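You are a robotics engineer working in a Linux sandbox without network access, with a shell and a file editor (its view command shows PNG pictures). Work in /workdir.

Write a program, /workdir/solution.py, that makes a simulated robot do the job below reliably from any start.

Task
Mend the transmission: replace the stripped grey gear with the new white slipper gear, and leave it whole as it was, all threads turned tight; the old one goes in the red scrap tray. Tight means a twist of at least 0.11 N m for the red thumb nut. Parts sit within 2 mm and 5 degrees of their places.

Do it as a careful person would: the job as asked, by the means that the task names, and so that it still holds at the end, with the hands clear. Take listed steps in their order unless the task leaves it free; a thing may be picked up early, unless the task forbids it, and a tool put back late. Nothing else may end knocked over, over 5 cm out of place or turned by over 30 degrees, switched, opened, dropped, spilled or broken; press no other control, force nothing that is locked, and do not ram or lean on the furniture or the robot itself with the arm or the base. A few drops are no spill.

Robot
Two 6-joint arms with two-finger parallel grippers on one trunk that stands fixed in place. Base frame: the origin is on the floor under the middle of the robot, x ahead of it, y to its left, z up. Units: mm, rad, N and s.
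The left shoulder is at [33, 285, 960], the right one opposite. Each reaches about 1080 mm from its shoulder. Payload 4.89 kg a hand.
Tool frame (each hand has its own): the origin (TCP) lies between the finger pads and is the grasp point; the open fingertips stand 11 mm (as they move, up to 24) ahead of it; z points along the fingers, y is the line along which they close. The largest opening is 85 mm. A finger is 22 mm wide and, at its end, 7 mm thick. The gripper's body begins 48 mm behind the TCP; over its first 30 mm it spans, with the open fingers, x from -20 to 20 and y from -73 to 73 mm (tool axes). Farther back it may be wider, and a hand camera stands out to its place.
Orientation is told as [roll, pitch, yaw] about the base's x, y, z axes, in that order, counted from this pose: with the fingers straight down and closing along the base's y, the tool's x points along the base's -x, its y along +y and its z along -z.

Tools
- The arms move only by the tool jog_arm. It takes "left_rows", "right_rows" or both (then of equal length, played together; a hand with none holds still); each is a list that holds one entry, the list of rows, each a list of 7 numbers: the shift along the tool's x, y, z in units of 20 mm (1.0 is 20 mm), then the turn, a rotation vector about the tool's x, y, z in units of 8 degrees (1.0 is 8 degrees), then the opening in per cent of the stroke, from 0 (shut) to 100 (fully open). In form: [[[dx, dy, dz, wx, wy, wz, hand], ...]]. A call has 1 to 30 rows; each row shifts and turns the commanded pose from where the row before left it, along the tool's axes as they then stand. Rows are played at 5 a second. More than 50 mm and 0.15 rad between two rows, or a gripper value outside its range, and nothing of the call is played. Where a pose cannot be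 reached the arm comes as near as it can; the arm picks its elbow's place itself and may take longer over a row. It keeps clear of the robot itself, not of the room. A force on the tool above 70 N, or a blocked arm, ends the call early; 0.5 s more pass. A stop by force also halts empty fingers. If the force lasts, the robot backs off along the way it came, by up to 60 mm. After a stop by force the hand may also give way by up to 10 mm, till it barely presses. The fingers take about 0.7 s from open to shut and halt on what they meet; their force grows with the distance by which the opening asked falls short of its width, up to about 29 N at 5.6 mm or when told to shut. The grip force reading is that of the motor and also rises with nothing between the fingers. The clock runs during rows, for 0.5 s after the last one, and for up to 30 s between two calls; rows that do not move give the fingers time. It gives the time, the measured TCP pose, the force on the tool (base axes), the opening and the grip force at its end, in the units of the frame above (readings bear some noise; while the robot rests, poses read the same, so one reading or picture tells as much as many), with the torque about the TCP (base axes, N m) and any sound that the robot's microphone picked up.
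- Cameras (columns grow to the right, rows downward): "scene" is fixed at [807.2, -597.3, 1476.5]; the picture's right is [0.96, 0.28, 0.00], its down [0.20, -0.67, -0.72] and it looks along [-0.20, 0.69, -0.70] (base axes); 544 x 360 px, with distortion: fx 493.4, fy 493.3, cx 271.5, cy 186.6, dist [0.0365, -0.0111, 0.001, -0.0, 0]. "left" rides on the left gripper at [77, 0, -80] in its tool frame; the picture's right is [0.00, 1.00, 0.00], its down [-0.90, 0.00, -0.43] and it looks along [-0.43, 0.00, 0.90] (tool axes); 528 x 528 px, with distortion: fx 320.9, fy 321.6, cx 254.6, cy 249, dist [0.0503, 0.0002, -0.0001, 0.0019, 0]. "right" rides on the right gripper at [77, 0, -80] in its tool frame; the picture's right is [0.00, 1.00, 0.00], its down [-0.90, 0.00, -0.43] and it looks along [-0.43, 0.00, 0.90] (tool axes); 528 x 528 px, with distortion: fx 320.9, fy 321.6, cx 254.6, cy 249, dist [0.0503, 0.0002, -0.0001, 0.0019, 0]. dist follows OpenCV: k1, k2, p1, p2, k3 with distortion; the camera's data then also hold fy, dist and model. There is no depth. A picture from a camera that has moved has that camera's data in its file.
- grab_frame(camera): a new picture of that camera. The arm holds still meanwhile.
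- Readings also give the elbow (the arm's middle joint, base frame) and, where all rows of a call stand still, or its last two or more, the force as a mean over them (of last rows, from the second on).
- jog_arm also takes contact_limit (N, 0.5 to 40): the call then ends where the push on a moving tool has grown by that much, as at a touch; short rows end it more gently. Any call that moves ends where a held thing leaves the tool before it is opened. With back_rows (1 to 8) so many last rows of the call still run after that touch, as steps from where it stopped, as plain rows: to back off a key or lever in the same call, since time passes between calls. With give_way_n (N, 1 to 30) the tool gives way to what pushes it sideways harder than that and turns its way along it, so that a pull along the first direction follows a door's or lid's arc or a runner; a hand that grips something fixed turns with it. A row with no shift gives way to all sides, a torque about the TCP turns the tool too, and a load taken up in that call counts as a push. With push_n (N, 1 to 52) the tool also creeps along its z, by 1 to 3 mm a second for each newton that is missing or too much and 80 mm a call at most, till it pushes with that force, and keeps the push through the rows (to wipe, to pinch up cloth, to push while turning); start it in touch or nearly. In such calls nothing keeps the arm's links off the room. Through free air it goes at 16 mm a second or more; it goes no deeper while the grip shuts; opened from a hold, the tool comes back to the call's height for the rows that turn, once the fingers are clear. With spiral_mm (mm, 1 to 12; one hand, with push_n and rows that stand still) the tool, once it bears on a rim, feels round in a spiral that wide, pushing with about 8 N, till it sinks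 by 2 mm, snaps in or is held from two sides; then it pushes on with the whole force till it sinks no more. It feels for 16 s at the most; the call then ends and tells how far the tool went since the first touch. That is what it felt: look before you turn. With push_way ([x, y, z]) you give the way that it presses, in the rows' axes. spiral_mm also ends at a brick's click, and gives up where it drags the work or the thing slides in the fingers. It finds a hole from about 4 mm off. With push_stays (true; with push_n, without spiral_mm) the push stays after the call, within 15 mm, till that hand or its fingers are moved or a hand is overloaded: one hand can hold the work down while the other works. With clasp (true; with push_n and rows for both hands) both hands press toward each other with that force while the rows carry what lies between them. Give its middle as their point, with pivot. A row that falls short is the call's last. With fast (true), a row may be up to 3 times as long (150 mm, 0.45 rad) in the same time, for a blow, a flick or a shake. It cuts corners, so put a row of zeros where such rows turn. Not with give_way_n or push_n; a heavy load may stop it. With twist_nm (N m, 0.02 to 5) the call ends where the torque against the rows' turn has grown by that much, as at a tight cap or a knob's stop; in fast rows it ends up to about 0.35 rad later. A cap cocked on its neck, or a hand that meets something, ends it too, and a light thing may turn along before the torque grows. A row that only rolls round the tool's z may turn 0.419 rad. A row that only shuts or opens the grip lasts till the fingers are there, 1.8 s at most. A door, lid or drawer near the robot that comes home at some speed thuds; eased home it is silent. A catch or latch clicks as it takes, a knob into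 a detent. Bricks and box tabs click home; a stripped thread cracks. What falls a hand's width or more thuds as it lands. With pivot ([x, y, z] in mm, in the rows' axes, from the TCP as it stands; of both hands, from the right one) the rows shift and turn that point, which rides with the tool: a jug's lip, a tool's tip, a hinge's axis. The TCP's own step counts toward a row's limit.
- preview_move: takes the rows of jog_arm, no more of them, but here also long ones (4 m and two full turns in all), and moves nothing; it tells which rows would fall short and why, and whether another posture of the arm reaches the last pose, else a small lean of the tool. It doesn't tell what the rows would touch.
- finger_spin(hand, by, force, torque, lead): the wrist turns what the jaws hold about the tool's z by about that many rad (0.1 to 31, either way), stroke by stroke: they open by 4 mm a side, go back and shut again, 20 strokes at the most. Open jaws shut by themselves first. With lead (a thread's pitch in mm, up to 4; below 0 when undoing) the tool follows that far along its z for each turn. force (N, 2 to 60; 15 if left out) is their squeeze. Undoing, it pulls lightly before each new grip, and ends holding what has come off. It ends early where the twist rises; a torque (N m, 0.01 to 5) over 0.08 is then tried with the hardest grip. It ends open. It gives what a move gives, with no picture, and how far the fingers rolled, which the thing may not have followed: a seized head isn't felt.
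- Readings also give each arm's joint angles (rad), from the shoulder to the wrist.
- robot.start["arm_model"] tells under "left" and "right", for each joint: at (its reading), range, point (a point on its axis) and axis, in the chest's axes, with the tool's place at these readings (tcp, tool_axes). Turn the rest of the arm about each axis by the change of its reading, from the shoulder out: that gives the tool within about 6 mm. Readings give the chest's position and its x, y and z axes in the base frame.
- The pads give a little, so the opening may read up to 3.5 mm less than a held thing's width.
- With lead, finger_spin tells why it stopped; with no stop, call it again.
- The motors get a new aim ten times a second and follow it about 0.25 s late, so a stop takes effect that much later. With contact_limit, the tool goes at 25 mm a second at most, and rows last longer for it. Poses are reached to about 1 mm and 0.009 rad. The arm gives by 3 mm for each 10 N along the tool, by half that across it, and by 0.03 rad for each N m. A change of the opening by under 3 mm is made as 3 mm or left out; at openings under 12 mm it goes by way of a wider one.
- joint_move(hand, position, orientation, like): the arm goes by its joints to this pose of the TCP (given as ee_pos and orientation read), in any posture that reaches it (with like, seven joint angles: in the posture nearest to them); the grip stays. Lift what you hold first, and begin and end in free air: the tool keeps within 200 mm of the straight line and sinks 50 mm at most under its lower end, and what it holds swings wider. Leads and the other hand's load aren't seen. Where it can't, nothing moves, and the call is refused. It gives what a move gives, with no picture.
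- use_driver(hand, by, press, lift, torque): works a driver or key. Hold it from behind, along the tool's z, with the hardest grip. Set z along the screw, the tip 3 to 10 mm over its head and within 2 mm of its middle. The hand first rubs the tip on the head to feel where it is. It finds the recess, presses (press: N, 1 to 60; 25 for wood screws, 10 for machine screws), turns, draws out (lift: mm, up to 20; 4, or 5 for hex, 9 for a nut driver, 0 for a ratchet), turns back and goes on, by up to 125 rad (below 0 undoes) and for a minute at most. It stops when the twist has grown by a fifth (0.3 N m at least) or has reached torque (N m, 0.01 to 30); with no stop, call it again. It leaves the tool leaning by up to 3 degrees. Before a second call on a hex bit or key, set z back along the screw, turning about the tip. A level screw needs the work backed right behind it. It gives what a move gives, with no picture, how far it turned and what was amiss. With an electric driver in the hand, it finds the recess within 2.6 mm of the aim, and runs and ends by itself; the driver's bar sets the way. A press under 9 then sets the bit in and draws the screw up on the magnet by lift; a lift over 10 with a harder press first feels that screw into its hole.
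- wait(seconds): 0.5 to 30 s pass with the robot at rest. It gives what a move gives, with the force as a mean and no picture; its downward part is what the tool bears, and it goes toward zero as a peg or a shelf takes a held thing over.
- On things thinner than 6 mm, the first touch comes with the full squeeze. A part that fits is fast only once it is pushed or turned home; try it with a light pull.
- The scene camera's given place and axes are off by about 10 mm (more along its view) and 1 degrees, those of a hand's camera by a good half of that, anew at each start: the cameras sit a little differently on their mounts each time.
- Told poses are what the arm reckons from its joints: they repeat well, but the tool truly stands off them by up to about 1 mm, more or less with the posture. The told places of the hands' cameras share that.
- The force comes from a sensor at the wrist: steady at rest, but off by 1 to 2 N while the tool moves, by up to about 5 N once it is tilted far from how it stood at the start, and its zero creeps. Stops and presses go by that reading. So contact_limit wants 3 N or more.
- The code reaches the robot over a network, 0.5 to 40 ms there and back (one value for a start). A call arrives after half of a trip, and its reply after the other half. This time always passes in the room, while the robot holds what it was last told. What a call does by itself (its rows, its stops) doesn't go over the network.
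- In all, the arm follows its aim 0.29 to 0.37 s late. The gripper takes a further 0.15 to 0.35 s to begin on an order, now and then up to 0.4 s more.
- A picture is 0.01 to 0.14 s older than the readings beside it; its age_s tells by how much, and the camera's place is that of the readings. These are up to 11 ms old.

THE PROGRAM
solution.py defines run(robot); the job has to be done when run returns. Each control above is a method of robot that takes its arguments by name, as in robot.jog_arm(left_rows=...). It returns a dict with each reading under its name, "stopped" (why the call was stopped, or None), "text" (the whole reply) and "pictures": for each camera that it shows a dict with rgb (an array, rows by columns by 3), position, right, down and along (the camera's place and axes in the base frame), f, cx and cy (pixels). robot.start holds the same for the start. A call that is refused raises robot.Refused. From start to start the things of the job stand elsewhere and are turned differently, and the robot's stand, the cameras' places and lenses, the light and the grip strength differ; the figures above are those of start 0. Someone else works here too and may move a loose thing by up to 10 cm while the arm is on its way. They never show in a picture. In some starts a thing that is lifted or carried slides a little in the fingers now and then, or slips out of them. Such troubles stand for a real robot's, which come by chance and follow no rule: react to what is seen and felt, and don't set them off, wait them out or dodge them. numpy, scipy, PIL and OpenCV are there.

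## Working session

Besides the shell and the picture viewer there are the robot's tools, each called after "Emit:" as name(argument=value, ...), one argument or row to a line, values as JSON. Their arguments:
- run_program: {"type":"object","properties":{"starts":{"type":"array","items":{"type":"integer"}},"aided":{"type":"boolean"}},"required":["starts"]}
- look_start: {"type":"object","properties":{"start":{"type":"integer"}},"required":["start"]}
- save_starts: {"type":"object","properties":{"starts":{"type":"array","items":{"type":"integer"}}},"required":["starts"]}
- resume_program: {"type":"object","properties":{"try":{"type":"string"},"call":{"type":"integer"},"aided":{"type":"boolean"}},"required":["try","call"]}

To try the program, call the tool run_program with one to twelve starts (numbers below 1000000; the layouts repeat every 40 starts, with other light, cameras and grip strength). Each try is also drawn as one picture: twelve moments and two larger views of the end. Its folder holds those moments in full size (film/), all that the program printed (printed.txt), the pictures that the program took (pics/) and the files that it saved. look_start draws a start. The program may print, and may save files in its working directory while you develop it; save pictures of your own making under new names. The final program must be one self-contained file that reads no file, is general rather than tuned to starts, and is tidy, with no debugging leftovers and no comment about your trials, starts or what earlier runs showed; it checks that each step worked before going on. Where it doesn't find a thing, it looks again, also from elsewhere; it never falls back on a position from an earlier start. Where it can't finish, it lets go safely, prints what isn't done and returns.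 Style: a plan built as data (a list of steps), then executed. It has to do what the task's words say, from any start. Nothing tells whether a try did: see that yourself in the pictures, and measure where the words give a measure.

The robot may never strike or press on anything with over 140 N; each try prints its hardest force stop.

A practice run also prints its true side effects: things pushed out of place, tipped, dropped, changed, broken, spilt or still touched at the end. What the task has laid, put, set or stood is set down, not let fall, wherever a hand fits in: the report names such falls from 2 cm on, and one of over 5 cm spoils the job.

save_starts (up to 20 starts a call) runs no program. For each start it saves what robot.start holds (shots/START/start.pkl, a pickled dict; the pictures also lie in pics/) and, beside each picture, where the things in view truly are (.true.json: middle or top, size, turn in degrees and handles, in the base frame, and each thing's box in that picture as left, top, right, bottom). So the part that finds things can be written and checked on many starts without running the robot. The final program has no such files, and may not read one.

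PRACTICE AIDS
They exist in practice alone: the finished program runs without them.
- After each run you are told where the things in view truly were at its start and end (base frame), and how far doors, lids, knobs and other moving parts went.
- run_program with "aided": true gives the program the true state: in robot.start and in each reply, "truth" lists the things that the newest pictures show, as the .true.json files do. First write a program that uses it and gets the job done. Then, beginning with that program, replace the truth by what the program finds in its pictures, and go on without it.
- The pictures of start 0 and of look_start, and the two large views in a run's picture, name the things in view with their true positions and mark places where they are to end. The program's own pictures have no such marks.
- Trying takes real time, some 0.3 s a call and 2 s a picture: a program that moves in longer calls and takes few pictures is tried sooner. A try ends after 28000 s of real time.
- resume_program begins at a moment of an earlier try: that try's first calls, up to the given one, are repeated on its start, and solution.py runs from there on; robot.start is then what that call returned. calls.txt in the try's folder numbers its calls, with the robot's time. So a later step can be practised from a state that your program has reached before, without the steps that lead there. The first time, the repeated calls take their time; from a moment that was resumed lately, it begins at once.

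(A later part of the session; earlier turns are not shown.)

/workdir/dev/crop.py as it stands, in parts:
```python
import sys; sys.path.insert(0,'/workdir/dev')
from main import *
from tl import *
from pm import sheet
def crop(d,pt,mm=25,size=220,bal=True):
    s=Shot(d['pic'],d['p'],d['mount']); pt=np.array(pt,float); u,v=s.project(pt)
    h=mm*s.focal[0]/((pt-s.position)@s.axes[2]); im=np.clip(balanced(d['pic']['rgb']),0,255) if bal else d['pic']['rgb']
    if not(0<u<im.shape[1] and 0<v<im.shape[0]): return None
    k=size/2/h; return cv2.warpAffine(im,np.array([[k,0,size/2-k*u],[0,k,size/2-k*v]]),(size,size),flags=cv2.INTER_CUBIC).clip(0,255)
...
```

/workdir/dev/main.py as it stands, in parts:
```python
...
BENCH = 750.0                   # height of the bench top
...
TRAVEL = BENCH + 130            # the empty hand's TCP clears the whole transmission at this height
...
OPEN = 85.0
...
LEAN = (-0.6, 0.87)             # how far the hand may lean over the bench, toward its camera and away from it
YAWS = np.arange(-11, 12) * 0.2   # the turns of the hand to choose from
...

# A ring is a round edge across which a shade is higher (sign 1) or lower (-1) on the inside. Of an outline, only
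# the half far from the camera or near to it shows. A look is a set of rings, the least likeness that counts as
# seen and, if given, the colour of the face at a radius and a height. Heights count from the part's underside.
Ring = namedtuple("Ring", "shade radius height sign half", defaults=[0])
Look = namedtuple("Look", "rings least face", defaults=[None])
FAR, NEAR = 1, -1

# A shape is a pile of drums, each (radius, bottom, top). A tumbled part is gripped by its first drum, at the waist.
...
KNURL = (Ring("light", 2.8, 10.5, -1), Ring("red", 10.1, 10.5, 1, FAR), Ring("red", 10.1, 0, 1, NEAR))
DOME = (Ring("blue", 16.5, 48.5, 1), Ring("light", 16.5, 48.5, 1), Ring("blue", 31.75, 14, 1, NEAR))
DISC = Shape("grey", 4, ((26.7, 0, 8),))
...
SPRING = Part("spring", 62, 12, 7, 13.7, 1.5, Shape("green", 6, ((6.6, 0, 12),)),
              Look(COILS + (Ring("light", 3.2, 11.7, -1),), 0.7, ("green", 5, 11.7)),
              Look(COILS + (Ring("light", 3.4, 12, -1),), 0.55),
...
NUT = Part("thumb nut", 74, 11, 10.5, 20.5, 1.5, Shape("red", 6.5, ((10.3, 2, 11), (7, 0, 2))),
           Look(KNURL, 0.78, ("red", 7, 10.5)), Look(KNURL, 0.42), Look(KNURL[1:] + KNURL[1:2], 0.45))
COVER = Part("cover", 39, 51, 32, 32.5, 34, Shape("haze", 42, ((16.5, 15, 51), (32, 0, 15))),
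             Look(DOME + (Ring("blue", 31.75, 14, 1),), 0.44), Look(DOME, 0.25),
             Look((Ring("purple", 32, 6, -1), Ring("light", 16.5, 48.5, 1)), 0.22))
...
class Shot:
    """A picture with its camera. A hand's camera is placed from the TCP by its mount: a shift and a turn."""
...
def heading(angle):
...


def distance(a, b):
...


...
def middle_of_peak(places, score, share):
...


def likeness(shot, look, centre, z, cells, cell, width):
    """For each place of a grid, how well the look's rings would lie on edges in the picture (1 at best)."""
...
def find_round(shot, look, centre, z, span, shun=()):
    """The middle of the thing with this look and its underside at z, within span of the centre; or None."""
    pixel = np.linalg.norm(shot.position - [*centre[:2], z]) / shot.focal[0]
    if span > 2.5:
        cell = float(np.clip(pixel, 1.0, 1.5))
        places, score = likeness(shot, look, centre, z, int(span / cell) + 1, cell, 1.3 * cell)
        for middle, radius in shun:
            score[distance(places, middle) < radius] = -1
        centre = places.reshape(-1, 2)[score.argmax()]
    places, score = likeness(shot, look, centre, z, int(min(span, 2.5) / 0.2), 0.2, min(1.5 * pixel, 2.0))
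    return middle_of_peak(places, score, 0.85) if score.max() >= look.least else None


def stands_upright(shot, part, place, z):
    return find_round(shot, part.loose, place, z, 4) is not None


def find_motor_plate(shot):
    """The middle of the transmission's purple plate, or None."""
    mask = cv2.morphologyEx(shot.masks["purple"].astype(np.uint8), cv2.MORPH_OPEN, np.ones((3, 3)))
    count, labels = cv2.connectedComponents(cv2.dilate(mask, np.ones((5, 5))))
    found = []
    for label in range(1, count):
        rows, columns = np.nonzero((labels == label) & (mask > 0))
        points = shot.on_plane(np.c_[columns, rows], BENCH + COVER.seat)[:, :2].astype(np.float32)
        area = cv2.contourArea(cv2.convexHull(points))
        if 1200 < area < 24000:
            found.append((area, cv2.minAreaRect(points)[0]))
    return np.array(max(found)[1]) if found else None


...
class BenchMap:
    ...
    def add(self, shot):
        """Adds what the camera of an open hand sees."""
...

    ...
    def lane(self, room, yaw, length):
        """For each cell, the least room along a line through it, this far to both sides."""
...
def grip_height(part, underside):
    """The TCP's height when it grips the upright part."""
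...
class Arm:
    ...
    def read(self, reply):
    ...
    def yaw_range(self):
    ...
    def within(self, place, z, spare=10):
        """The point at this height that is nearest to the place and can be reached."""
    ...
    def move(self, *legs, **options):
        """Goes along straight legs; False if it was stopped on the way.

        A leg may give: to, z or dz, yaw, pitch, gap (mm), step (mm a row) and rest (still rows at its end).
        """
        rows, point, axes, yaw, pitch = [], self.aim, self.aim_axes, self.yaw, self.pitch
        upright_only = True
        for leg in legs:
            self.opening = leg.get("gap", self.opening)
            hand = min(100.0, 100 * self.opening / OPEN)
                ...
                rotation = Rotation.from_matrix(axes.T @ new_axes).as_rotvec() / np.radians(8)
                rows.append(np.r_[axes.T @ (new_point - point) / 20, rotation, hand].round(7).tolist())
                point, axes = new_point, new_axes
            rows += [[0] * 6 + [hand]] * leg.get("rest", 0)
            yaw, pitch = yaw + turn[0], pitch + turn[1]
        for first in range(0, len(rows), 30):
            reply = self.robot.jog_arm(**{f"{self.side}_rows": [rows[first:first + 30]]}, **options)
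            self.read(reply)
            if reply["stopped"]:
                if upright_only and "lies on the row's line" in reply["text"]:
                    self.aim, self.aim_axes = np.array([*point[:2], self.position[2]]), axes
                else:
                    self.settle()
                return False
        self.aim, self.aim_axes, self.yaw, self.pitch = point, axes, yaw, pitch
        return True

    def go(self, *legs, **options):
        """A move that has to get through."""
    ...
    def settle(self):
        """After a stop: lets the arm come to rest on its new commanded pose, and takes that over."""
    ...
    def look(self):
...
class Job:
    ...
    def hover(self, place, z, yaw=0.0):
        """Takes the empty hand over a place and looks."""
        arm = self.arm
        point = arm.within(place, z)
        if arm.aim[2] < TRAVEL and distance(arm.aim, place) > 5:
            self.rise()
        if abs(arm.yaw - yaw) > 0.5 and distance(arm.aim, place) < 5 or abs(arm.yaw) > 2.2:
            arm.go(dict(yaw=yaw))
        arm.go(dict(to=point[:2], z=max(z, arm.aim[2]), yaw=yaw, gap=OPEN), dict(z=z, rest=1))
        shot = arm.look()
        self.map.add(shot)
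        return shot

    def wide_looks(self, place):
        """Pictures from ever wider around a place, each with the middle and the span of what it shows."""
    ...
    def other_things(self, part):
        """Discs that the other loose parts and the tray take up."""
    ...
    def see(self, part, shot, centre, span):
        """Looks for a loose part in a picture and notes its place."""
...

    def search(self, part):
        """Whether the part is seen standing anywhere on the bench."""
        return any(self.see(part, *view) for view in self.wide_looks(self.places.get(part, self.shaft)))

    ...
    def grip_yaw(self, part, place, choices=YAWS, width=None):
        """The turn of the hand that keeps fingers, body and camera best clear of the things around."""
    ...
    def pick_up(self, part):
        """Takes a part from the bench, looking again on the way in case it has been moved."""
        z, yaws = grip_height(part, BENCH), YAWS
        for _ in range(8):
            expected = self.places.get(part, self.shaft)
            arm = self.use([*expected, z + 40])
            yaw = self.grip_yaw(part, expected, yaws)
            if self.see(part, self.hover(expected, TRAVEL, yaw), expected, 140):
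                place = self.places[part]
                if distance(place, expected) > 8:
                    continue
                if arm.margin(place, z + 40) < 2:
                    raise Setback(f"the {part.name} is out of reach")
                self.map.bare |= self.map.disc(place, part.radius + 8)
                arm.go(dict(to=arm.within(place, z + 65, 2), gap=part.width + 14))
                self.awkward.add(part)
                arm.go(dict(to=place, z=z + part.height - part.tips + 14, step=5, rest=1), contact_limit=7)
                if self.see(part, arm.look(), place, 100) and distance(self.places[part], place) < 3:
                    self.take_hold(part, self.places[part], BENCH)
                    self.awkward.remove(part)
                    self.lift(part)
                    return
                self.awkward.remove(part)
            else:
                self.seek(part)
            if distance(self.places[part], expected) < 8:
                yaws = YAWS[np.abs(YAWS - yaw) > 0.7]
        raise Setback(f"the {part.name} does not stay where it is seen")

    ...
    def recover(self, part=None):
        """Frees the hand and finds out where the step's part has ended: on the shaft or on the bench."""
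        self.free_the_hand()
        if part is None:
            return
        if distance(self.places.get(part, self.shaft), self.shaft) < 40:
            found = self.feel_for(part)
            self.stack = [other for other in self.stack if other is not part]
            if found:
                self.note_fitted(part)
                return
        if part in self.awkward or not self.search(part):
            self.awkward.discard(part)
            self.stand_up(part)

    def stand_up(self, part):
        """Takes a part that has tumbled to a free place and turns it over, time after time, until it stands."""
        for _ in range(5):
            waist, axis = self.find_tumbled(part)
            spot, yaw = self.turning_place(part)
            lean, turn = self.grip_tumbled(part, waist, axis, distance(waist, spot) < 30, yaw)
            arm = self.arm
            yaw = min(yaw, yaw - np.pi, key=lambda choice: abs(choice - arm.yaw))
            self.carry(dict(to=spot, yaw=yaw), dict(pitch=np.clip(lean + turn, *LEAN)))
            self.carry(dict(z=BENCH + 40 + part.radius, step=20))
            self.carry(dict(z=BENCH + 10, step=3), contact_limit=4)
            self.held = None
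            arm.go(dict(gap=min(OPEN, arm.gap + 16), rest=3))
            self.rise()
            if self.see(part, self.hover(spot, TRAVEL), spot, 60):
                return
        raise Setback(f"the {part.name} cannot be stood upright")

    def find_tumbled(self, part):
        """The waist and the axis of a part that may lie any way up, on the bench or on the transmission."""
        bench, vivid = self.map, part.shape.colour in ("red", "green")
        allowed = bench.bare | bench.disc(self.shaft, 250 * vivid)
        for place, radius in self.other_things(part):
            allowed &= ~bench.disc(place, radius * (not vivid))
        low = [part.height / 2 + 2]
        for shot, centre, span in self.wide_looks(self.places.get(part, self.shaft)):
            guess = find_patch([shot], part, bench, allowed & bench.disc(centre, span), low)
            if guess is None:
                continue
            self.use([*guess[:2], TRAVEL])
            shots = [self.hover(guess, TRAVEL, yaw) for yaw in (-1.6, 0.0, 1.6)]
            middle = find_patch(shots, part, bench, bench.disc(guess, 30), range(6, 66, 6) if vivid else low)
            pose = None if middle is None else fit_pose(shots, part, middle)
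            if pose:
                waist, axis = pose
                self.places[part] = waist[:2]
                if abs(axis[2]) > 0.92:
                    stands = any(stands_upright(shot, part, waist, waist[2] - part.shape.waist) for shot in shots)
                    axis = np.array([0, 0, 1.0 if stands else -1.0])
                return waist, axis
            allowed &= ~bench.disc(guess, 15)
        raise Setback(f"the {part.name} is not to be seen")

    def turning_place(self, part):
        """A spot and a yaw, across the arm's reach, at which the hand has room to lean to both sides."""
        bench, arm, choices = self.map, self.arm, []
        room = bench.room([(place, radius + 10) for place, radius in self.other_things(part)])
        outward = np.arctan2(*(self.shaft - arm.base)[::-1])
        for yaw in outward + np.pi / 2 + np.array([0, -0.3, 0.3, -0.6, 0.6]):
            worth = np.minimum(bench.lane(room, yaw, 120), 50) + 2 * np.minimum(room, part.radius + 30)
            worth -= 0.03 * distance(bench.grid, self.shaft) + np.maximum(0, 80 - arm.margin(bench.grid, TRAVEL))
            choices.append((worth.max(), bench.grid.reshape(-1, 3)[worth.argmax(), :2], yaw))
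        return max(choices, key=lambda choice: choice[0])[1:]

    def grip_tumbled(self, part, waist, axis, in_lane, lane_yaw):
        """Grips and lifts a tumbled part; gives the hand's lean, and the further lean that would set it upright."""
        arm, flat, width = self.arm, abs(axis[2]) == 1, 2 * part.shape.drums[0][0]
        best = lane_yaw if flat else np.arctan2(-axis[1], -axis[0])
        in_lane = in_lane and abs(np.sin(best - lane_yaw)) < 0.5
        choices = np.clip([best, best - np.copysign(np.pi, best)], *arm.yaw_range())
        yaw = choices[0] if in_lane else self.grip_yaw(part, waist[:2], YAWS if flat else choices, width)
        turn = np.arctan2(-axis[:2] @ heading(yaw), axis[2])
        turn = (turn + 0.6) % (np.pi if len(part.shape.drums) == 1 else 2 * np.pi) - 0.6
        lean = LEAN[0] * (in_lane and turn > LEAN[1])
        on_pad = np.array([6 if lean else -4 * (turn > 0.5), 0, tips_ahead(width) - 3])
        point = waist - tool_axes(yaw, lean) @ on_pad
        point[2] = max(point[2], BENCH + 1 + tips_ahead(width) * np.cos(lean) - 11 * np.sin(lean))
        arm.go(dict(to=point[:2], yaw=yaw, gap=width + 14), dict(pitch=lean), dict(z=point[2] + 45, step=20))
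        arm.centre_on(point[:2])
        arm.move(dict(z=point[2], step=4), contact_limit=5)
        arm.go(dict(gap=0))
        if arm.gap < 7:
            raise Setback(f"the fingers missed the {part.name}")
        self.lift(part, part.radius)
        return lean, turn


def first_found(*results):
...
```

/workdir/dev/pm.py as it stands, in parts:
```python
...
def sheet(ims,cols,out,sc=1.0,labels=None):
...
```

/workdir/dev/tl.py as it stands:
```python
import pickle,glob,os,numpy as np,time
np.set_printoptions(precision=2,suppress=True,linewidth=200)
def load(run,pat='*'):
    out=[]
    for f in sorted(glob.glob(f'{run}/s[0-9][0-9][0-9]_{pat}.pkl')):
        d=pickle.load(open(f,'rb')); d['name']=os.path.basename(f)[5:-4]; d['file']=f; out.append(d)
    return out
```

```bash
cd /workdir/runs; echo 311; grep -A28 "== LANDED spring" 022_start311/log.txt | cut -c1-175; echo 312; grep -A45 "== LANDED old" 022_start312/log.txt | cut -c1-175 | tail -30; echo; grep -A60 "== LANDED spring" 022_start312/log.txt | grep "find\|pose" | cut -c1-120 | head -12
```

```text
311
[182.7 #110] == LANDED spring
[183.5 #111] l recover>free_the_hand [814.1  97.4 970.2] yaw 0.00 gap 85.1 sq 0.0 f [-0.7  0.3 -0.5] tw 0.0 
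[184.6 #112] l recover>free_the_hand>rise [814.1  97.4 970.2] yaw 0.00 gap 85.1 sq 0.1 f [-0.5  0.5 -0.2] tw -0.01 
[186.2 #113] l recover>feel_for>hover [792.9  84.1 870. ] yaw 0.00 gap 85.1 sq 0.0 f [0.1 0.5 0.1] tw -0.01 
[186.2 #114]   pic 20 recover>feel_for>hover>look
[187.9 #115] l recover>feel_for>reach_for [792.9  84.  870.1] yaw 0.00 gap 27.7 sq 0.0 f [-0.2  0.5  0.1] tw 0.0 
[188.9 #116] l recover>feel_for>reach_for>centre_on [792.6  84.7 870.4] yaw 0.00 gap 27.7 sq 0.0 f [-0.5  0.3 -0.1] tw -0.01 
[190.9 #117] l recover>feel_for>reach_for [792.3  84.6 838. ] yaw 0.00 gap 27.7 sq 0.0 f [-0.3  0.2  0.1] tw 0.03 
[192.2 #118] l recover>feel_for [792.3  84.6 838. ] yaw 0.00 gap 7.6 sq 0.1 f [-0.2  0.2  0.2] tw 0.03 
[194.0 #119] l recover>feel_for>let_go [792.5  84.6 873.1] yaw 0.00 gap 27.7 sq 0.1 f [-0.3 -0.1 -0.6] tw -0.01 
[195.0 #120] l recover>search>wide_looks>hover>rise [792.7  84.4 880.5] yaw 0.00 gap 27.7 sq 0.0 f [-0.1  0.3 -0.3] tw -0.02 
[196.9 #121] l recover>search>wide_looks>hover [813.9  97.6 880.7] yaw 0.00 gap 85.1 sq 0.1 f [-0.8  0.3  0. ] tw 0.02 
[196.9 #122]   pic 21 recover>search>wide_looks>hover>look
[196.9 #122]       find spring.loose None score 0.45/0.70 span 200
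[198.4 #123] l recover>search>wide_looks>hover [814.   97.6 880.7] yaw 1.60 gap 85.1 sq 0.0 f [-0.2  0.2 -0.1] tw -0.02 
[199.7 #124] l recover>search>wide_looks>hover [814.   97.6 880.8] yaw 1.60 gap 85.1 sq 0.1 f [-0.3  0.  -0.1] tw -0.01 
[199.7 #125]   pic 22 recover>search>wide_looks>hover>look
[199.7 #125]       find spring.loose None score 0.58/0.70 span 200
[201.2 #126] l recover>search>wide_looks>hover [813.6  97.5 970.5] yaw 1.60 gap 85.1 sq 0.1 f [-0.6  0.  -0.2] tw -0.02 
[201.2 #127]   pic 23 recover>search>wide_looks>hover>look
[201.2 #127]       find spring.loose [836.2 108.7] score 0.79/0.70 span 200
[208.0 #128] l pick_up>hover [836.2 107.7 970.7] yaw -2.20 gap 85.1 sq 0.0 f [-1.  -0.2  0. ] tw 0.0 
[209.2 #129] l pick_up>hover [836.2 107.7 880.5] yaw -2.20 gap 85.1 sq 0.1 f [-0.5  0.1 -0.3] tw 0.01 
[209.2 #130]   pic 24 pick_up>hover>look
[209.2 #130]       find spring.loose None score 0.65/0.70 span 140
[211.1 #131] l pick_up>seek>search>wide_looks>hover [836.3 107.7 880.9] yaw 0.00 gap 85.1 sq 0.1 f [-0.4  0.2 -0.1] tw 0.01 
[212.3 #132] l pick_up>seek>search>wide_looks>hover [836.2 107.7 880.9] yaw -0.00 gap 85.1 sq 0.1 f [-0.5  0.5  0.2] tw 0.01 
[212.3 #133]   pic 25 pick_up>seek>search>wide_looks>hover>look
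[212.3 #133]       find spring.loose None score 0.69/0.70 span 200
312
[471.5 #339]       find grey gear.loose [825.9  13.7] score 0.93/0.64 span 140
[473.0 #340] l pick_up [834.6  -1.9 868.3] yaw -1.55 gap 68.3 sq 0.1 f [-0.8 -1.6  0.3] tw 0.14 
[475.6 #341] l pick_up [851.3 -30.4 838.6] yaw -1.55 gap 68.3 sq 0.0 f [-0.6 -1.6  0.2] tw 0.15 
[475.6 #342]   pic 83 pick_up>look
[475.6 #342]       find grey gear.loose [826.3  13.7] score 0.75/0.64 span 100
[476.4 #343] l pick_up>take_hold>reach_for [851.4 -30.3 838.7] yaw -1.55 gap 68.3 sq 0.0 f [-0.5 -1.4  0.4] tw 0.12 
[477.4 #344] l pick_up>take_hold>reach_for>centre_on [845.4 -24.8 831.2] yaw -1.55 gap 68.3 sq 0.1 f [-0.9 -2.5  0.3] tw 0.21 
[478.4 #345] l pick_up>take_hold>reach_for>centre_on [839.5 -20.2 822.9] yaw -1.55 gap 68.3 sq 0.1 f [-0.4 -1.  -0.3] tw 0.1 
[479.4 #346] l pick_up>take_hold>reach_for>centre_on [832.8 -15.7 815.1] yaw -1.55 gap 68.3 sq 0.1 f [-0.7 -2.   0.8] tw 0.18 
[481.0 #347] l pick_up>take_hold>reach_for [840.8 -28.9 800.4] yaw -1.55 gap 68.3 sq 0.1 f [-0.5 -2.3 -0.2] tw 0.16 
[482.8 #348] l pick_up>take_hold>grip [840.8 -28.9 800.5] yaw -1.55 gap 0.0 sq 27.7 f [-0.9 -2.4 -0.8] tw 0.21 
[482.8 #348] SETBACK the fingers missed the grey gear
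[484.0 #349] l recover>free_the_hand [840.8 -28.8 800.5] yaw -1.55 gap 12.0 sq 0.0 f [-0.7 -3.  -0.2] tw 0.22 
[485.8 #350] l recover>free_the_hand>rise [799.6  41.2 873.9] yaw -1.55 gap 12.0 sq 0.0 f [-0.4 -1.9 -0.4] tw 0.12 
[489.0 #351] l recover>stand_up>find_tumbled>wide_looks>hover [818.6  26.3 898.2] yaw 0.16 gap 85.1 sq 0.0 f [-1.2 -2.4 -0.4] tw 0.21 
[489.0 #352]   pic 84 recover>stand_up>find_tumbled>wide_looks>hover>look
[492.6 #353] l recover>stand_up>find_tumbled>hover [810.7  31.6 889.2] yaw -1.78 gap 85.1 sq 0.0 f [-0.6 -1.3 -0.2] tw 0.12 
[492.6 #354]   pic 85 recover>stand_up>find_tumbled>hover>look
[494.3 #355] l recover>stand_up>find_tumbled>hover [810.8  31.6 889.1] yaw 0.16 gap 85.1 sq 0.2 f [-0.7 -1.8 -0.1] tw 0.16 
[495.5 #356] l recover>stand_up>find_tumbled>hover [810.8  31.5 889.1] yaw 0.16 gap 85.1 sq 0.0 f [-0.6 -1.6 -0.1] tw 0.14 
[495.5 #357]   pic 86 recover>stand_up>find_tumbled>hover>look
[496.9 #358] l recover>stand_up>find_tumbled>hover [810.4  31.5 888.9] yaw 1.42 gap 85.1 sq 0.1 f [-0.7 -1.9  0.2] tw 0.15 
[498.1 #359] l recover>stand_up>find_tumbled>hover [810.4  31.4 888.8] yaw 1.42 gap 85.1 sq 0.1 f [-0.5 -2.   0.3] tw 0.13 
[498.1 #360]   pic 87 recover>stand_up>find_tumbled>hover>look
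[498.1 #360]       pose grey gear from [834.3  22.1 756. ] (array([825.6,  14.6, 755.7]), array([ -3.6,   5.1, -99.8]), 'tilt 176')
[498.1 #360]       find grey gear.loose [825.5  15.3] score 0.93/0.64 span 4
[502.9 #361] l recover>stand_up>grip_tumbled [840.9 -13.2 856.2] yaw 0.30 gap 67.2 sq 0.1 f [-0.9 -1.8  0.2] tw 0.16 
[503.9 #362] l recover>stand_up>grip_tumbled>centre_on [835.5  -8.  847.9] yaw 0.30 gap 67.2 sq 0.0 f [-0.1 -1.7  0.1] tw 0.09 
[504.9 #363] l recover>stand_up>grip_tumbled>centre_on [828.7  -3.3 839.5] yaw 0.30 gap 67.2 sq 0.1 f [-0.4 -1.9  0.2] tw 0.14 
[505.9 #364] l recover>stand_up>grip_tumbled>centre_on [827.5   1.7 833.2] yaw 0.30 gap 67.2 sq 0.0 f [-0.5 -1.6 -0.6] tw 0.13 

[195.5 #117]       find spring.loose [687.3 180.9] score 0.72/0.70 span 200
[197.6 #119]       find spring.loose [687.4 181. ] score 0.73/0.70 span 140
[201.7 #122]       find spring.loose None score 0.59/0.70 span 100
[204.5 #125]       find spring.loose [686.9 180.8] score 0.75/0.70 span 140
[208.6 #128]       find spring.loose None score 0.62/0.70 span 100
[212.0 #131]       find spring.loose [687.3 180.9] score 0.73/0.70 span 140
[216.1 #134]       find spring.loose None score 0.60/0.70 span 100
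[218.9 #137]       find spring.loose [686.7 180.5] score 0.73/0.70 span 140
[223.0 #140]       find spring.loose None score 0.62/0.70 span 100
[225.9 #143]       find spring.loose [687.3 180.8] score 0.75/0.70 span 140
[230.1 #146]       find spring.loose None score 0.61/0.70 span 100
[232.9 #149]       find spring.loose [686.5 180.5] score 0.73/0.70 span 140
```

```bash
cd /workdir/runs; grep -B7 -A2 "SETBACK a move" 022_start310/log.txt | cut -c1-230 | head -24;  grep -A30 "== LANDED cover" 022_start310/log.txt | grep "find\|pose" | cut -c1-120 | head; grep "pose" 022_start31[01]/log.txt | grep -v "commanded" | cut -c1-150 | head -20
```

```text
[326.5 #286]   pic 118 pick_up>seek>search>wide_looks>hover>look
[326.5 #286]       find cover.loose None score 0.00/0.44 span 200
[328.6 #287] l pick_up>seek>search>wide_looks>stand_aside [ 121.6  763.1 1511.3] yaw -2.93 gap 85.3 sq 0.0 f [-0.5  0.1  0.5] tw -0.02 left hand out of reach, approached as far as the arm can: row 6 (row 6: joint 3 at its end (1 i
[328.6 #288]   pic 119 pick_up>seek>search>wide_looks>scene
[328.6 #288]       find cover.loose [944.7 367.7] score 0.46/0.44 span 400
[331.0 #289] l pick_up>hover [   3.1  750.1 1502.5] yaw -3.01 gap 84.8 sq 0.2 f [ 4.  -2.   0.3] tw -0.3 stops so far: 1, the hardest at 70 N stopped in row 5 (left hand): the force on the tool passed its limit at 70 N (the readin
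[332.3 #290] l pick_up>hover>settle [   4.5  749.5 1502.1] yaw -2.99 gap 82.3 sq 0.0 f [0.1 0.  0.5] tw -0.02 stops so far: 1, the hardest at 70 N
[332.3 #290] SETBACK a move was stopped on its way
[333.8 #291] l recover>free_the_hand [   5.5  749.2 1503. ] yaw -2.98 gap 85.3 sq 0.0 f [ 1.8 -2.4  2.3] tw -0.09 stops so far: 1, the hardest at 70 N
[334.9 #292] l recover>free_the_hand>rise [   5.3  750.2 1501.9] yaw -2.99 gap 85.3 sq 0.1 f [-0.6 -0.3  0.4] tw -0.01 stops so far: 1, the hardest at 70 N
--
[347.2 #301]   pic 122 recover>search>wide_looks>hover>look
[347.2 #301]       find cover.loose None score 0.09/0.44 span 200
[350.0 #302] l recover>search>wide_looks>hover [ 361.5  599.  1280.6] yaw -1.61 gap 85.3 sq 0.1 f [-0.5 -0.3  0. ] tw -0.01 stops so far: 1, the hardest at 70 N
[350.0 #303]   pic 123 recover>search>wide_looks>hover>look
[350.0 #303]       find cover.loose None score 0.39/0.44 span 200
[354.1 #304] l recover>search>wide_looks>stand_aside [ -59.7  671.1 1376.6] yaw 0.00 gap 85.3 sq 0.0 f [ 0.  -0.9  0.3] tw 0.0 stops so far: 2, the hardest at 70 N stopped in row 18 (left hand): the force on the tool passed its li
[355.4 #305] l recover>search>wide_looks>stand_aside>settle [ -60.1  671.4 1375.9] yaw 0.00 gap 85.3 sq 0.1 f [ 0.6 -0.8  0.3] tw 0.04 stops so far: 2, the hardest at 70 N
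[355.4 #305] SETBACK a move was stopped on its way
[355.4 #305] == FAILED cover
[356.2 #306] l free_the_hand [ -60.1  671.5 1375.9] yaw 0.00 gap 85.3 sq 0.0 f [-0.3 -0.4 -0.2] tw -0.01 stops so far: 2, the hardest at 70 N
[ 58.2 #46]       find cover.loose None score 0.36/0.44 span 200
[ 61.0 #49]       find cover.loose None score 0.32/0.44 span 200
[ 62.6 #51]       find cover.loose None score 0.32/0.44 span 200
[ 66.3 #54]       find cover.loose None score 0.29/0.44 span 200
[ 70.5 #56]       find cover.loose None score 0.44/0.44 span 400
022_start311/log.txt:[254.3 #175]       pose spring from [839.5 108.1 756. ] (array([837.3, 106.8, 757.8]), array([75.8, 61.7, 21.4]), 'tilt 77')
022_start311/log.txt:[373.9 #257]       pose pressure plate from [741.5  92.1 757. ] (array([742.7,  95.1, 762.1]), array([ 65.3, -47. , -59.4]), 'til
022_start311/log.txt:[441.6 #309]       pose pressure plate from [741.5  92.1 757. ] (array([743.1,  94.8, 761.6]), array([ 58. , -47.5, -66.2]), 'til
022_start311/log.txt:[496.9 #351]       pose pressure plate from [745.5  78.1 757. ] (array([743.7,  95.1, 762.5]), array([ 56.5, -60.5, -56. ]), 'til
```

```bash
cd /workdir/runs; for r in 022_start310 022_start311 022_start312 022_start313; do echo $r; grep -n "reach, \|short\|itself\|keeps" $r/log.txt | head -3 | cut -c1-620; done; grep -l "out of reach" 0[12]*/log.txt; n=$(grep -n "out of reach" 022_start312/log.txt | head -1 | cut -d: -f1); sed -n "$((n-3)),$((n+8))p" 022_start312/log.txt | cut -c1-130; sed -n 75,110p 022_start311/log.txt | grep -n "LANDED spring" ; grep "TRUE spring" 022_start311/log.txt
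```

```text
022_start310
88:[ 74.2 #57] r recover>search>wide_looks>hover [ 824.6  -62.4 1078.8] yaw 0.00 gap 85.3 sq 0.1 f [ 0.2 -0.5  0.6] tw 0.0 right hand out of reach, approached as far as the arm can: row 13 (row 13: joint 3 at its end (1 is at the shoulder); short by 33.0 mm and 0.0 rad)
124:[105.0 #82] r pick_up>seek>search>wide_looks>hover [ 777.2 -109.3 1187.9] yaw 0.00 gap 85.3 sq 0.0 f [-0.4 -0.5  0. ] tw -0.01 right hand out of reach, approached as far as the arm can: row 12 (row 12: joint 3 at its end (1 is at the shoulder); short by 23.0 mm and 0.0 rad)
164:[151.9 #113] l pick_up>hover [ 902.9  375.2 1080.5] yaw 0.00 gap 85.3 sq 0.0 f [-0.5 -0.2  0.2] tw 0.0 left hand out of reach, approached as far as the arm can: row 12 (row 12: joint 3 at its end (1 is at the shoulder); short by 43.0 mm and 0.0 rad)
022_start311
235:[276.1 #182] l recover>stand_up [865.2 228.6 874. ] yaw -1.40 gap 12.9 sq 28.4 f [-0.9  0.7 -0.9] tw -0.08 left hand out of reach, approached as far as the arm can: row 16 (row 16: joint 3 at its end (1 is at the shoulder); short by 2.0 mm and 0.07 rad)
301:[353.1 #236] l recover>search>wide_looks>hover [ 866.3  141.9 1081.2] yaw -0.00 gap 85.1 sq 0.1 f [-0.2 -0.2  0.4] tw 0.01 left hand out of reach, approached as far as the arm can: row 13 (row 13: joint 3 at its end (1 is at the shoulder); short by 13.0 mm and 0.0 rad)
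356:[407.6 #278] l recover>search>wide_looks>hover [ 817.3  184.9 1186.3] yaw -0.00 gap 85.1 sq 0.0 f [-0.5  0.5  0.8] tw 0.0 left hand out of reach, approached as far as the arm can: row 12 (row 12: joint 3 at its end (1 is at the shoulder); short by 17.0 mm and 0.0 rad)
022_start312
425:[453.5 #322] l _drop [826.9  15.2 886. ] yaw -1.05 gap 52.0 sq 34.6 f [ 0.3  0.2 -0.2] tw 0.01 left hand out of reach, approached as far as the arm can: row 2 (row 2: joint 3 at its end (1 is at the shoulder); short by 1.0 mm and 0.07 rad)
022_start313
139:[187.9 #103] l _drop [728.5  66.1 886.8] yaw -1.51 gap 13.6 sq 40.9 f [0.6 2.2 1.5] tw 0.19 left hand out of reach, approached as far as the arm can: row 9 (row 9: joint 3 at its end (1 is at the shoulder); short by 1.0 mm and 0.07 rad)
436:[472.8 #325] r recover>search>wide_looks>hover [ 782.8   16.5 1079.4] yaw 0.00 gap 85.1 sq 0.0 f [0.1 0.2 0. ] tw 0.01 right hand out of reach, approached as far as the arm can: row 14 (row 14: joint 3 at its end (1 is at the shoulder); short by 34.0 mm and 0.0 rad)
468:[503.4 #347] r recover>search>wide_looks>hover [ 743.1  -37.9 1188.9] yaw 0.00 gap 85.1 sq 0.0 f [-0.7  0.  -0.1] tw 0.0 right hand out of reach, approached as far as the arm can: row 13 (row 13: joint 3 at its end (1 is at the shoulder); short by 23.0 mm and 0.0 rad)
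019_start121/log.txt
019_start32/log.txt
020_start207/log.txt
022_start310/log.txt
022_start311/log.txt
022_start312/log.txt
022_start313/log.txt
[449.2 #319] l lift_off>lift [720.6  84.7 862.6] yaw 0.00 gap 52.0 sq 34.7 f [0.  0.2 0.5] tw -0.01 
[450.1 #320] l _drop [720.6  84.7 862.4] yaw 0.00 gap 52.0 sq 34.8 f [-0.2  0.   0.5] tw 0.0 
[452.4 #321] l _drop [828.   14.8 887.6] yaw -1.05 gap 52.0 sq 34.9 f [-0.4 -0.2  0.2] tw 0.02 
[453.5 #322] l _drop [826.9  15.2 886. ] yaw -1.05 gap 52.0 sq 34.6 f [ 0.3  0.2 -0.2] tw 0.01 left hand out of reach, approached 
[454.7 #323] l _drop [826.9  15.3 887.2] yaw -1.05 gap 60.5 sq 0.1 f [ 0.2  0.5 -0.1] tw 0.02 
[457.1 #324] l _drop>rise [820.5  27.2 899.1] yaw -1.05 gap 60.5 sq 0.0 f [-0.6 -2.   0.3] tw 0.13 
[458.3 #325] l _drop>hover [820.6  27.5 898.9] yaw 0.16 gap 60.5 sq 0.0 f [ 0.2 -1.9 -0.9] tw 0.09 
[459.9 #326] l _drop>hover [785.7  85.6 957.9] yaw 0.16 gap 85.1 sq 0.1 f [ 0.  -2.  -0.8] tw 0.1 
[459.9 #327]       TRUE old [826.0, 14.0, 754.0] yaw -104.0 tilt 0
[459.9 #327]   pic 78 _drop>hover>look
[459.9 #327] == LANDED old
[460.7 #328] l recover>free_the_hand [785.8  85.6 957.8] yaw 0.16 gap 85.1 sq 0.0 f [-0.1 -2.1 -0.6] tw 0.11 
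[  0.0 #0]       TRUE spring [792.0, 85.0, 818.0] yaw -45.0 tilt 0
```

```bash
cd /workdir/dev; cat > t28.py <<'E'
import sys; sys.path.insert(0,'/workdir/dev')
from crop import *
ims=[];lab=[]
for r,n in (('022_start311',9),('020_start210',4),('022_start312',3),('022_start313',2)):
    k=0
    for d in load('/workdir/runs/'+r):
        c,t=d['truth'].get('nut',((0,0,999),0)); c=np.array(c)
        if c[2]<757 and d['side']!='scene' and distance(c,d['p'])<90 and k<n and d['gap']>30:
            x=crop(d,c,17,170)
            if x is not None: ims.append(x); lab.append(r[-3:]+' '+d['file'].split('/')[-1][:4]+' t%d z%d'%(t,d['p'][2])); k+=1
sheet(ims,9,'/tmp/a.png',1,lab)
E
python3 t28.py
```

```text
(no output)
```

View /tmp/a.png

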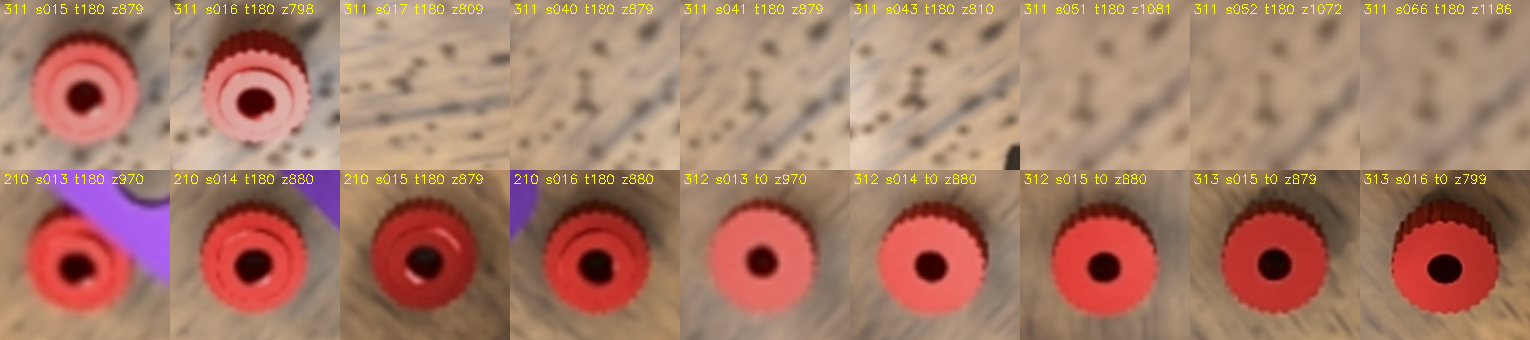

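```bash
cd /workdir/dev; cat > t29.py <<'E'
import sys; sys.path.insert(0,'/workdir/dev')
from main import *
from tl import *
L={'near':Look((Ring("light",6.8,11,1,NEAR),),0),'all':Look((Ring("light",6.6,11,1),),0),'near2':Look((Ring("light",6.3,11,1,NEAR),),0)}
up=[];down=[]
for r in sorted(glob.glob('/workdir/runs/02[0-2]_*')+glob.glob('/workdir/runs/019_*')):
    for f in sorted(glob.glob(r+'/s[0-9][0-9][0-9]_*.pkl')):
        if 'calib' in f or 'scene' in f or ('019_' in f or '021_' in f) and 'screw_on-pick' not in f: continue
        d=pickle.load(open(f,'rb')); c,t=d['truth'].get('nut',((0,0,999),0)); c=np.array(c)
        if c[2]<757 and distance(c,d['p'])<110 and d['gap']>30 and t in(0,180):
            s=Shot(d['pic'],d['p'],d['mount']); p=find_round(s,NUT.loose._replace(least=0.5),c,BENCH,4)
            if p is None: continue
            pix=np.linalg.norm(s.position-c)/s.focal[0]
            v=[likeness(s,l,p,BENCH,3,0.2,1.5*pix)[1].max() for l in L.values()]
            (down if t else up).append([d['p'][2],likeness(s,NUT.loose,p,BENCH,2,0.2,1.5*pix)[1].max(),*v])
up=np.array(up); print(np.array(down)); 
for lo,hi in((0,850),(850,900),(900,1300)):
    u=up[(up[:,0]>lo)&(up[:,0]<hi)]; print(lo,len(u)); print(np.sort(u[:,2:],0)[-4:].T)
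E
python3 t29.py
```

```text
[[970.2    0.93   0.33   0.03  -0.07]
 [880.2    0.98   0.62   0.43   0.63]
 [879.9    0.98   0.48   0.51   0.27]
 [880.     0.99   0.76   0.44   0.77]
 [869.7    0.8    0.11   0.1    0.06]
 [970.5    0.97   0.27   0.06   0.08]
 [880.2    0.99   0.52   0.53   0.5 ]
 [869.9    0.65   0.11   0.04   0.01]
 [970.     0.97   0.34   0.08   0.14]
 [880.3    0.94   0.85   0.48   0.88]
 [880.2    0.99   0.76   0.55   0.81]
 [880.3    0.98   0.7    0.57   0.76]
 [870.3    0.67  -0.04  -0.04  -0.15]
 [970.1    0.97   0.23   0.03   0.05]
 [969.5    0.94   0.49   0.19   0.48]
 [879.3    0.95   0.78   0.45   0.81]
 [879.5    0.94   0.72   0.49   0.76]
 [798.3    0.88   0.86   0.58   0.87]]
0 32
[[0.14 0.14 0.23 0.26]
 [0.06 0.07 0.1  0.14]
 [0.13 0.14 0.21 0.25]]
850 79
[[0.09 0.09 0.1  0.13]
 [0.05 0.06 0.07 0.11]
 [0.08 0.08 0.09 0.11]]
900 12
[[ 0.15  0.17  0.21  0.35]
 [ 0.    0.02  0.03  0.03]
 [-0.03  0.03  0.06  0.1 ]]
```

```bash
cd /workdir/dev; python3 - <<'E'
s=open('main.py').read()
def rep(a,b,n=1):
    global s
    assert s.count(a)==n,(s.count(a),a)
    s=s.replace(a,b)
def between(a,b,new):
    global s
    i=s.index(a); j=s.index(b,i); s=s[:i]+new+s[j:]
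between('# A ring is a round edge','FAR, NEAR =','''# A ring is a round edge across which a shade is higher (sign 1) or lower (-1) on the inside. Of an outline, only
# the half far from the camera or near to it shows. A look is a set of rings and the least likeness that counts as
# seen; it may add the colour of the face at a radius and a height, and another look that must not be seen.
# Heights count from the part's underside.
Ring = namedtuple("Ring", "shade radius height sign half", defaults=[0])
Look = namedtuple("Look", "rings least face unless", defaults=[None, None])
''')
rep('''DOME = (''','''BOSS_UP = Look((Ring("light", 6.6, 11, 1),), 0.28)
DOME = (''')
rep('''Look(KNURL, 0.78, ("red", 7, 10.5)), Look(KNURL, 0.42), ''','''Look(KNURL, 0.8, ("red", 7, 10.5), BOSS_UP), Look(KNURL, 0.42), ''')
rep('''Ring("light", 3.2, 11.7, -1),), 0.7,''','''Ring("light", 3.2, 11.7, -1),), 0.85,''')
rep('''Ring("blue", 31.75, 14, 1),), 0.44)''','''Ring("blue", 31.75, 14, 1),), 0.49)''')
rep('''    return middle_of_peak(places, score, 0.85) if score.max() >= look.least else None
''','''    middle = middle_of_peak(places, score, 0.85)
    if score.max() < look.least or look.unless and find_round(shot, look.unless, middle, z, 0.6) is not None:
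        return None
    return middle
''')
between('def stands_upright','def find_motor_plate','')
rep('''                    stands = any(stands_upright(shot, part, waist, waist[2] - part.shape.waist) for shot in shots)
                    axis = np.array([0, 0, 1.0 if stands else -1.0])
''','''                    seen = [find_round(shot, part.loose, waist, waist[2] - part.shape.waist, 4) for shot in shots]
                    axis = np.array([0, 0, -1.0 if first_found(*seen) is None else 1.0])
''')
rep('''            if reply["stopped"]:
                if upright_only''','''            if reply["stopped"] or "approached as far as" in reply["text"]:
                if upright_only''')
rep('''        self.aim, self.aim_axes, self.yaw, self.pitch = point, axes, yaw, pitch
        return True
''','''        if np.linalg.norm(self.position - point) > 20 or np.abs(self.axes - axes).max() > 0.1:
            self.settle()
            return False
        self.aim, self.aim_axes, self.yaw, self.pitch = point, axes, yaw, pitch
        return True
''')
rep('''"""Goes along straight legs; False if it was stopped on the way.''','''"""Goes along straight legs; False if it was stopped on the way or fell short.''')
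rep('''        point = arm.within(place, z)
        if arm.aim[2] < TRAVEL''','''        if arm.aim[2] < TRAVEL''')
rep('''        arm.go(dict(to=point[:2], z=max(z, arm.aim[2]), yaw=yaw, gap=OPEN), dict(z=z, rest=1))
''','''        arm.go(dict(to=arm.within(place, max(z, arm.aim[2])), yaw=yaw, gap=OPEN), dict(to=arm.within(place, z), rest=1))
''')
rep('''        z, yaws = grip_height(part, BENCH), YAWS
''','''        z, yaws = grip_height(part, BENCH), YAWS
        self.awkward.add(part)
''')
rep('''                self.awkward.add(part)
                arm.go''','''                arm.go''')
rep('''                    return
                self.awkward.remove(part)
''','''                    return
''')
rep('''        if part in self.awkward or not self.search(part):
            self.awkward.discard(part)
            self.stand_up(part)

    def stand_up(self, part):''','''        place = self.places.get(part, self.shaft)
        if part in self.awkward or not (self.search(part) and self.see_closely(part, self.places[part], 20)):
            self.awkward.discard(part)
            self.stand_up(part, place)

    def stand_up(self, part, spot):''')
rep('self.find_tumbled(part)','self.find_tumbled(part, spot)')
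rep('def find_tumbled(self, part):','def find_tumbled(self, part, near):')
rep('''        low = [part.height / 2 + 2]
        for shot, centre, span in self.wide_looks(self.places.get(part, self.shaft)):''','''        low = [part.height / 2 + 2]
        for shot, centre, span in self.wide_looks(near):''')
rep('''            yaw = min(yaw, yaw - np.pi, key=lambda choice: abs(choice - arm.yaw))
''','')
rep('''            if self.see(part, self.hover(spot, TRAVEL), spot, 60):''','''            if self.see_closely(part, spot, 60):''')
rep('''    def search(self, part):''','''    def see_closely(self, part, place, span):
        return any(self.see(part, self.hover(place, TRAVEL, yaw), place, span) for yaw in (0.0, 1.6))

    def search(self, part):''')
between('''        """A spot and a yaw, across''','''    def grip_tumbled''','''        """A spot and a yaw at which the hand has the room and the reach to lean to both sides."""
        bench, choices = self.map, []
        room = bench.room([(place, radius + 10) for place, radius in self.other_things(part)])
        for yaw in YAWS:
            wrists = [bench.grid[..., :2] + 250 * np.sin(lean) * heading(yaw) for lean in LEAN]
            margin = np.min([self.arm.margin(wrist, TRAVEL) for wrist in wrists], axis=0)
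            worth = np.minimum(bench.lane(room, yaw, 120), 50) + 2 * np.minimum(room, part.radius + 30)
            worth -= 0.03 * distance(bench.grid, self.shaft) + 2 * np.maximum(0, 50 - margin)
            choices.append((worth.max(), bench.grid.reshape(-1, 3)[worth.argmax(), :2], yaw))
        return max(choices, key=lambda choice: choice[0])[1:]

''')
between('''        arm, flat, width = self.arm, abs(axis[2]) == 1''','''        lean = LEAN[0] *''','''        arm, width, either_way_up = self.arm, 2 * part.shape.drums[0][0], len(part.shape.drums) == 1
        if abs(axis[2]) == 1:
            yaws = np.r_[lane_yaw, YAWS]
        else:
            yaws = np.arctan2(-axis[1], -axis[0]) + np.pi * np.array([-1, 0, 1])
            yaws = np.clip(yaws[np.abs(yaws) <= np.pi], *arm.yaw_range())
        along_lane = yaws[np.abs(yaws - lane_yaw) < 0.5]
        in_lane = in_lane and len(along_lane) > 0
        yaw = along_lane[0] if in_lane else self.grip_yaw(part, waist[:2], yaws, width, axis * (not either_way_up))
        turn = np.arctan2(-axis[:2] @ heading(yaw), axis[2])
        turn = (turn + 0.6) % (np.pi if either_way_up else 2 * np.pi) - 0.6 if turn > -0.6 or either_way_up else turn
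''')
open('main.py','w').write(s)
E
grep -n "def grip_tumbled" -A28 main.py
```

```text
1112:    def grip_tumbled(self, part, waist, axis, in_lane, lane_yaw):
1113-        """Grips and lifts a tumbled part; gives the hand's lean, and the further lean that would set it upright."""
1114-        arm, width, either_way_up = self.arm, 2 * part.shape.drums[0][0], len(part.shape.drums) == 1
1115-        if abs(axis[2]) == 1:
1116-            yaws = np.r_[lane_yaw, YAWS]
1117-        else:
1118-            yaws = np.arctan2(-axis[1], -axis[0]) + np.pi * np.array([-1, 0, 1])
1119-            yaws = np.clip(yaws[np.abs(yaws) <= np.pi], *arm.yaw_range())
1120-        along_lane = yaws[np.abs(yaws - lane_yaw) < 0.5]
1121-        in_lane = in_lane and len(along_lane) > 0
1122-        yaw = along_lane[0] if in_lane else self.grip_yaw(part, waist[:2], yaws, width, axis * (not either_way_up))
1123-        turn = np.arctan2(-axis[:2] @ heading(yaw), axis[2])
1124-        turn = (turn + 0.6) % (np.pi if either_way_up else 2 * np.pi) - 0.6 if turn > -0.6 or either_way_up else turn
1125-        lean = LEAN[0] * (in_lane and turn > LEAN[1])
1126-        on_pad = np.array([6 if lean else -4 * (turn > 0.5), 0, tips_ahead(width) - 3])
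1127-        point = waist - tool_axes(yaw, lean) @ on_pad
1128-        point[2] = max(point[2], BENCH + 1 + tips_ahead(width) * np.cos(lean) - 11 * np.sin(lean))
1129-        arm.go(dict(to=point[:2], yaw=yaw, gap=width + 14), dict(pitch=lean), dict(z=point[2] + 45, step=20))
1130-        arm.centre_on(point[:2])
1131-        arm.move(dict(z=point[2], step=4), contact_limit=5)
1132-        arm.go(dict(gap=0))
1133-        if arm.gap < 7:
1134-            raise Setback(f"the fingers missed the {part.name}")
1135-        self.lift(part, part.radius)
1136-        return lean, turn
1137-
1138-
1139-def first_found(*results):
1140-    return next((result for result in results if result is not None), None)
```

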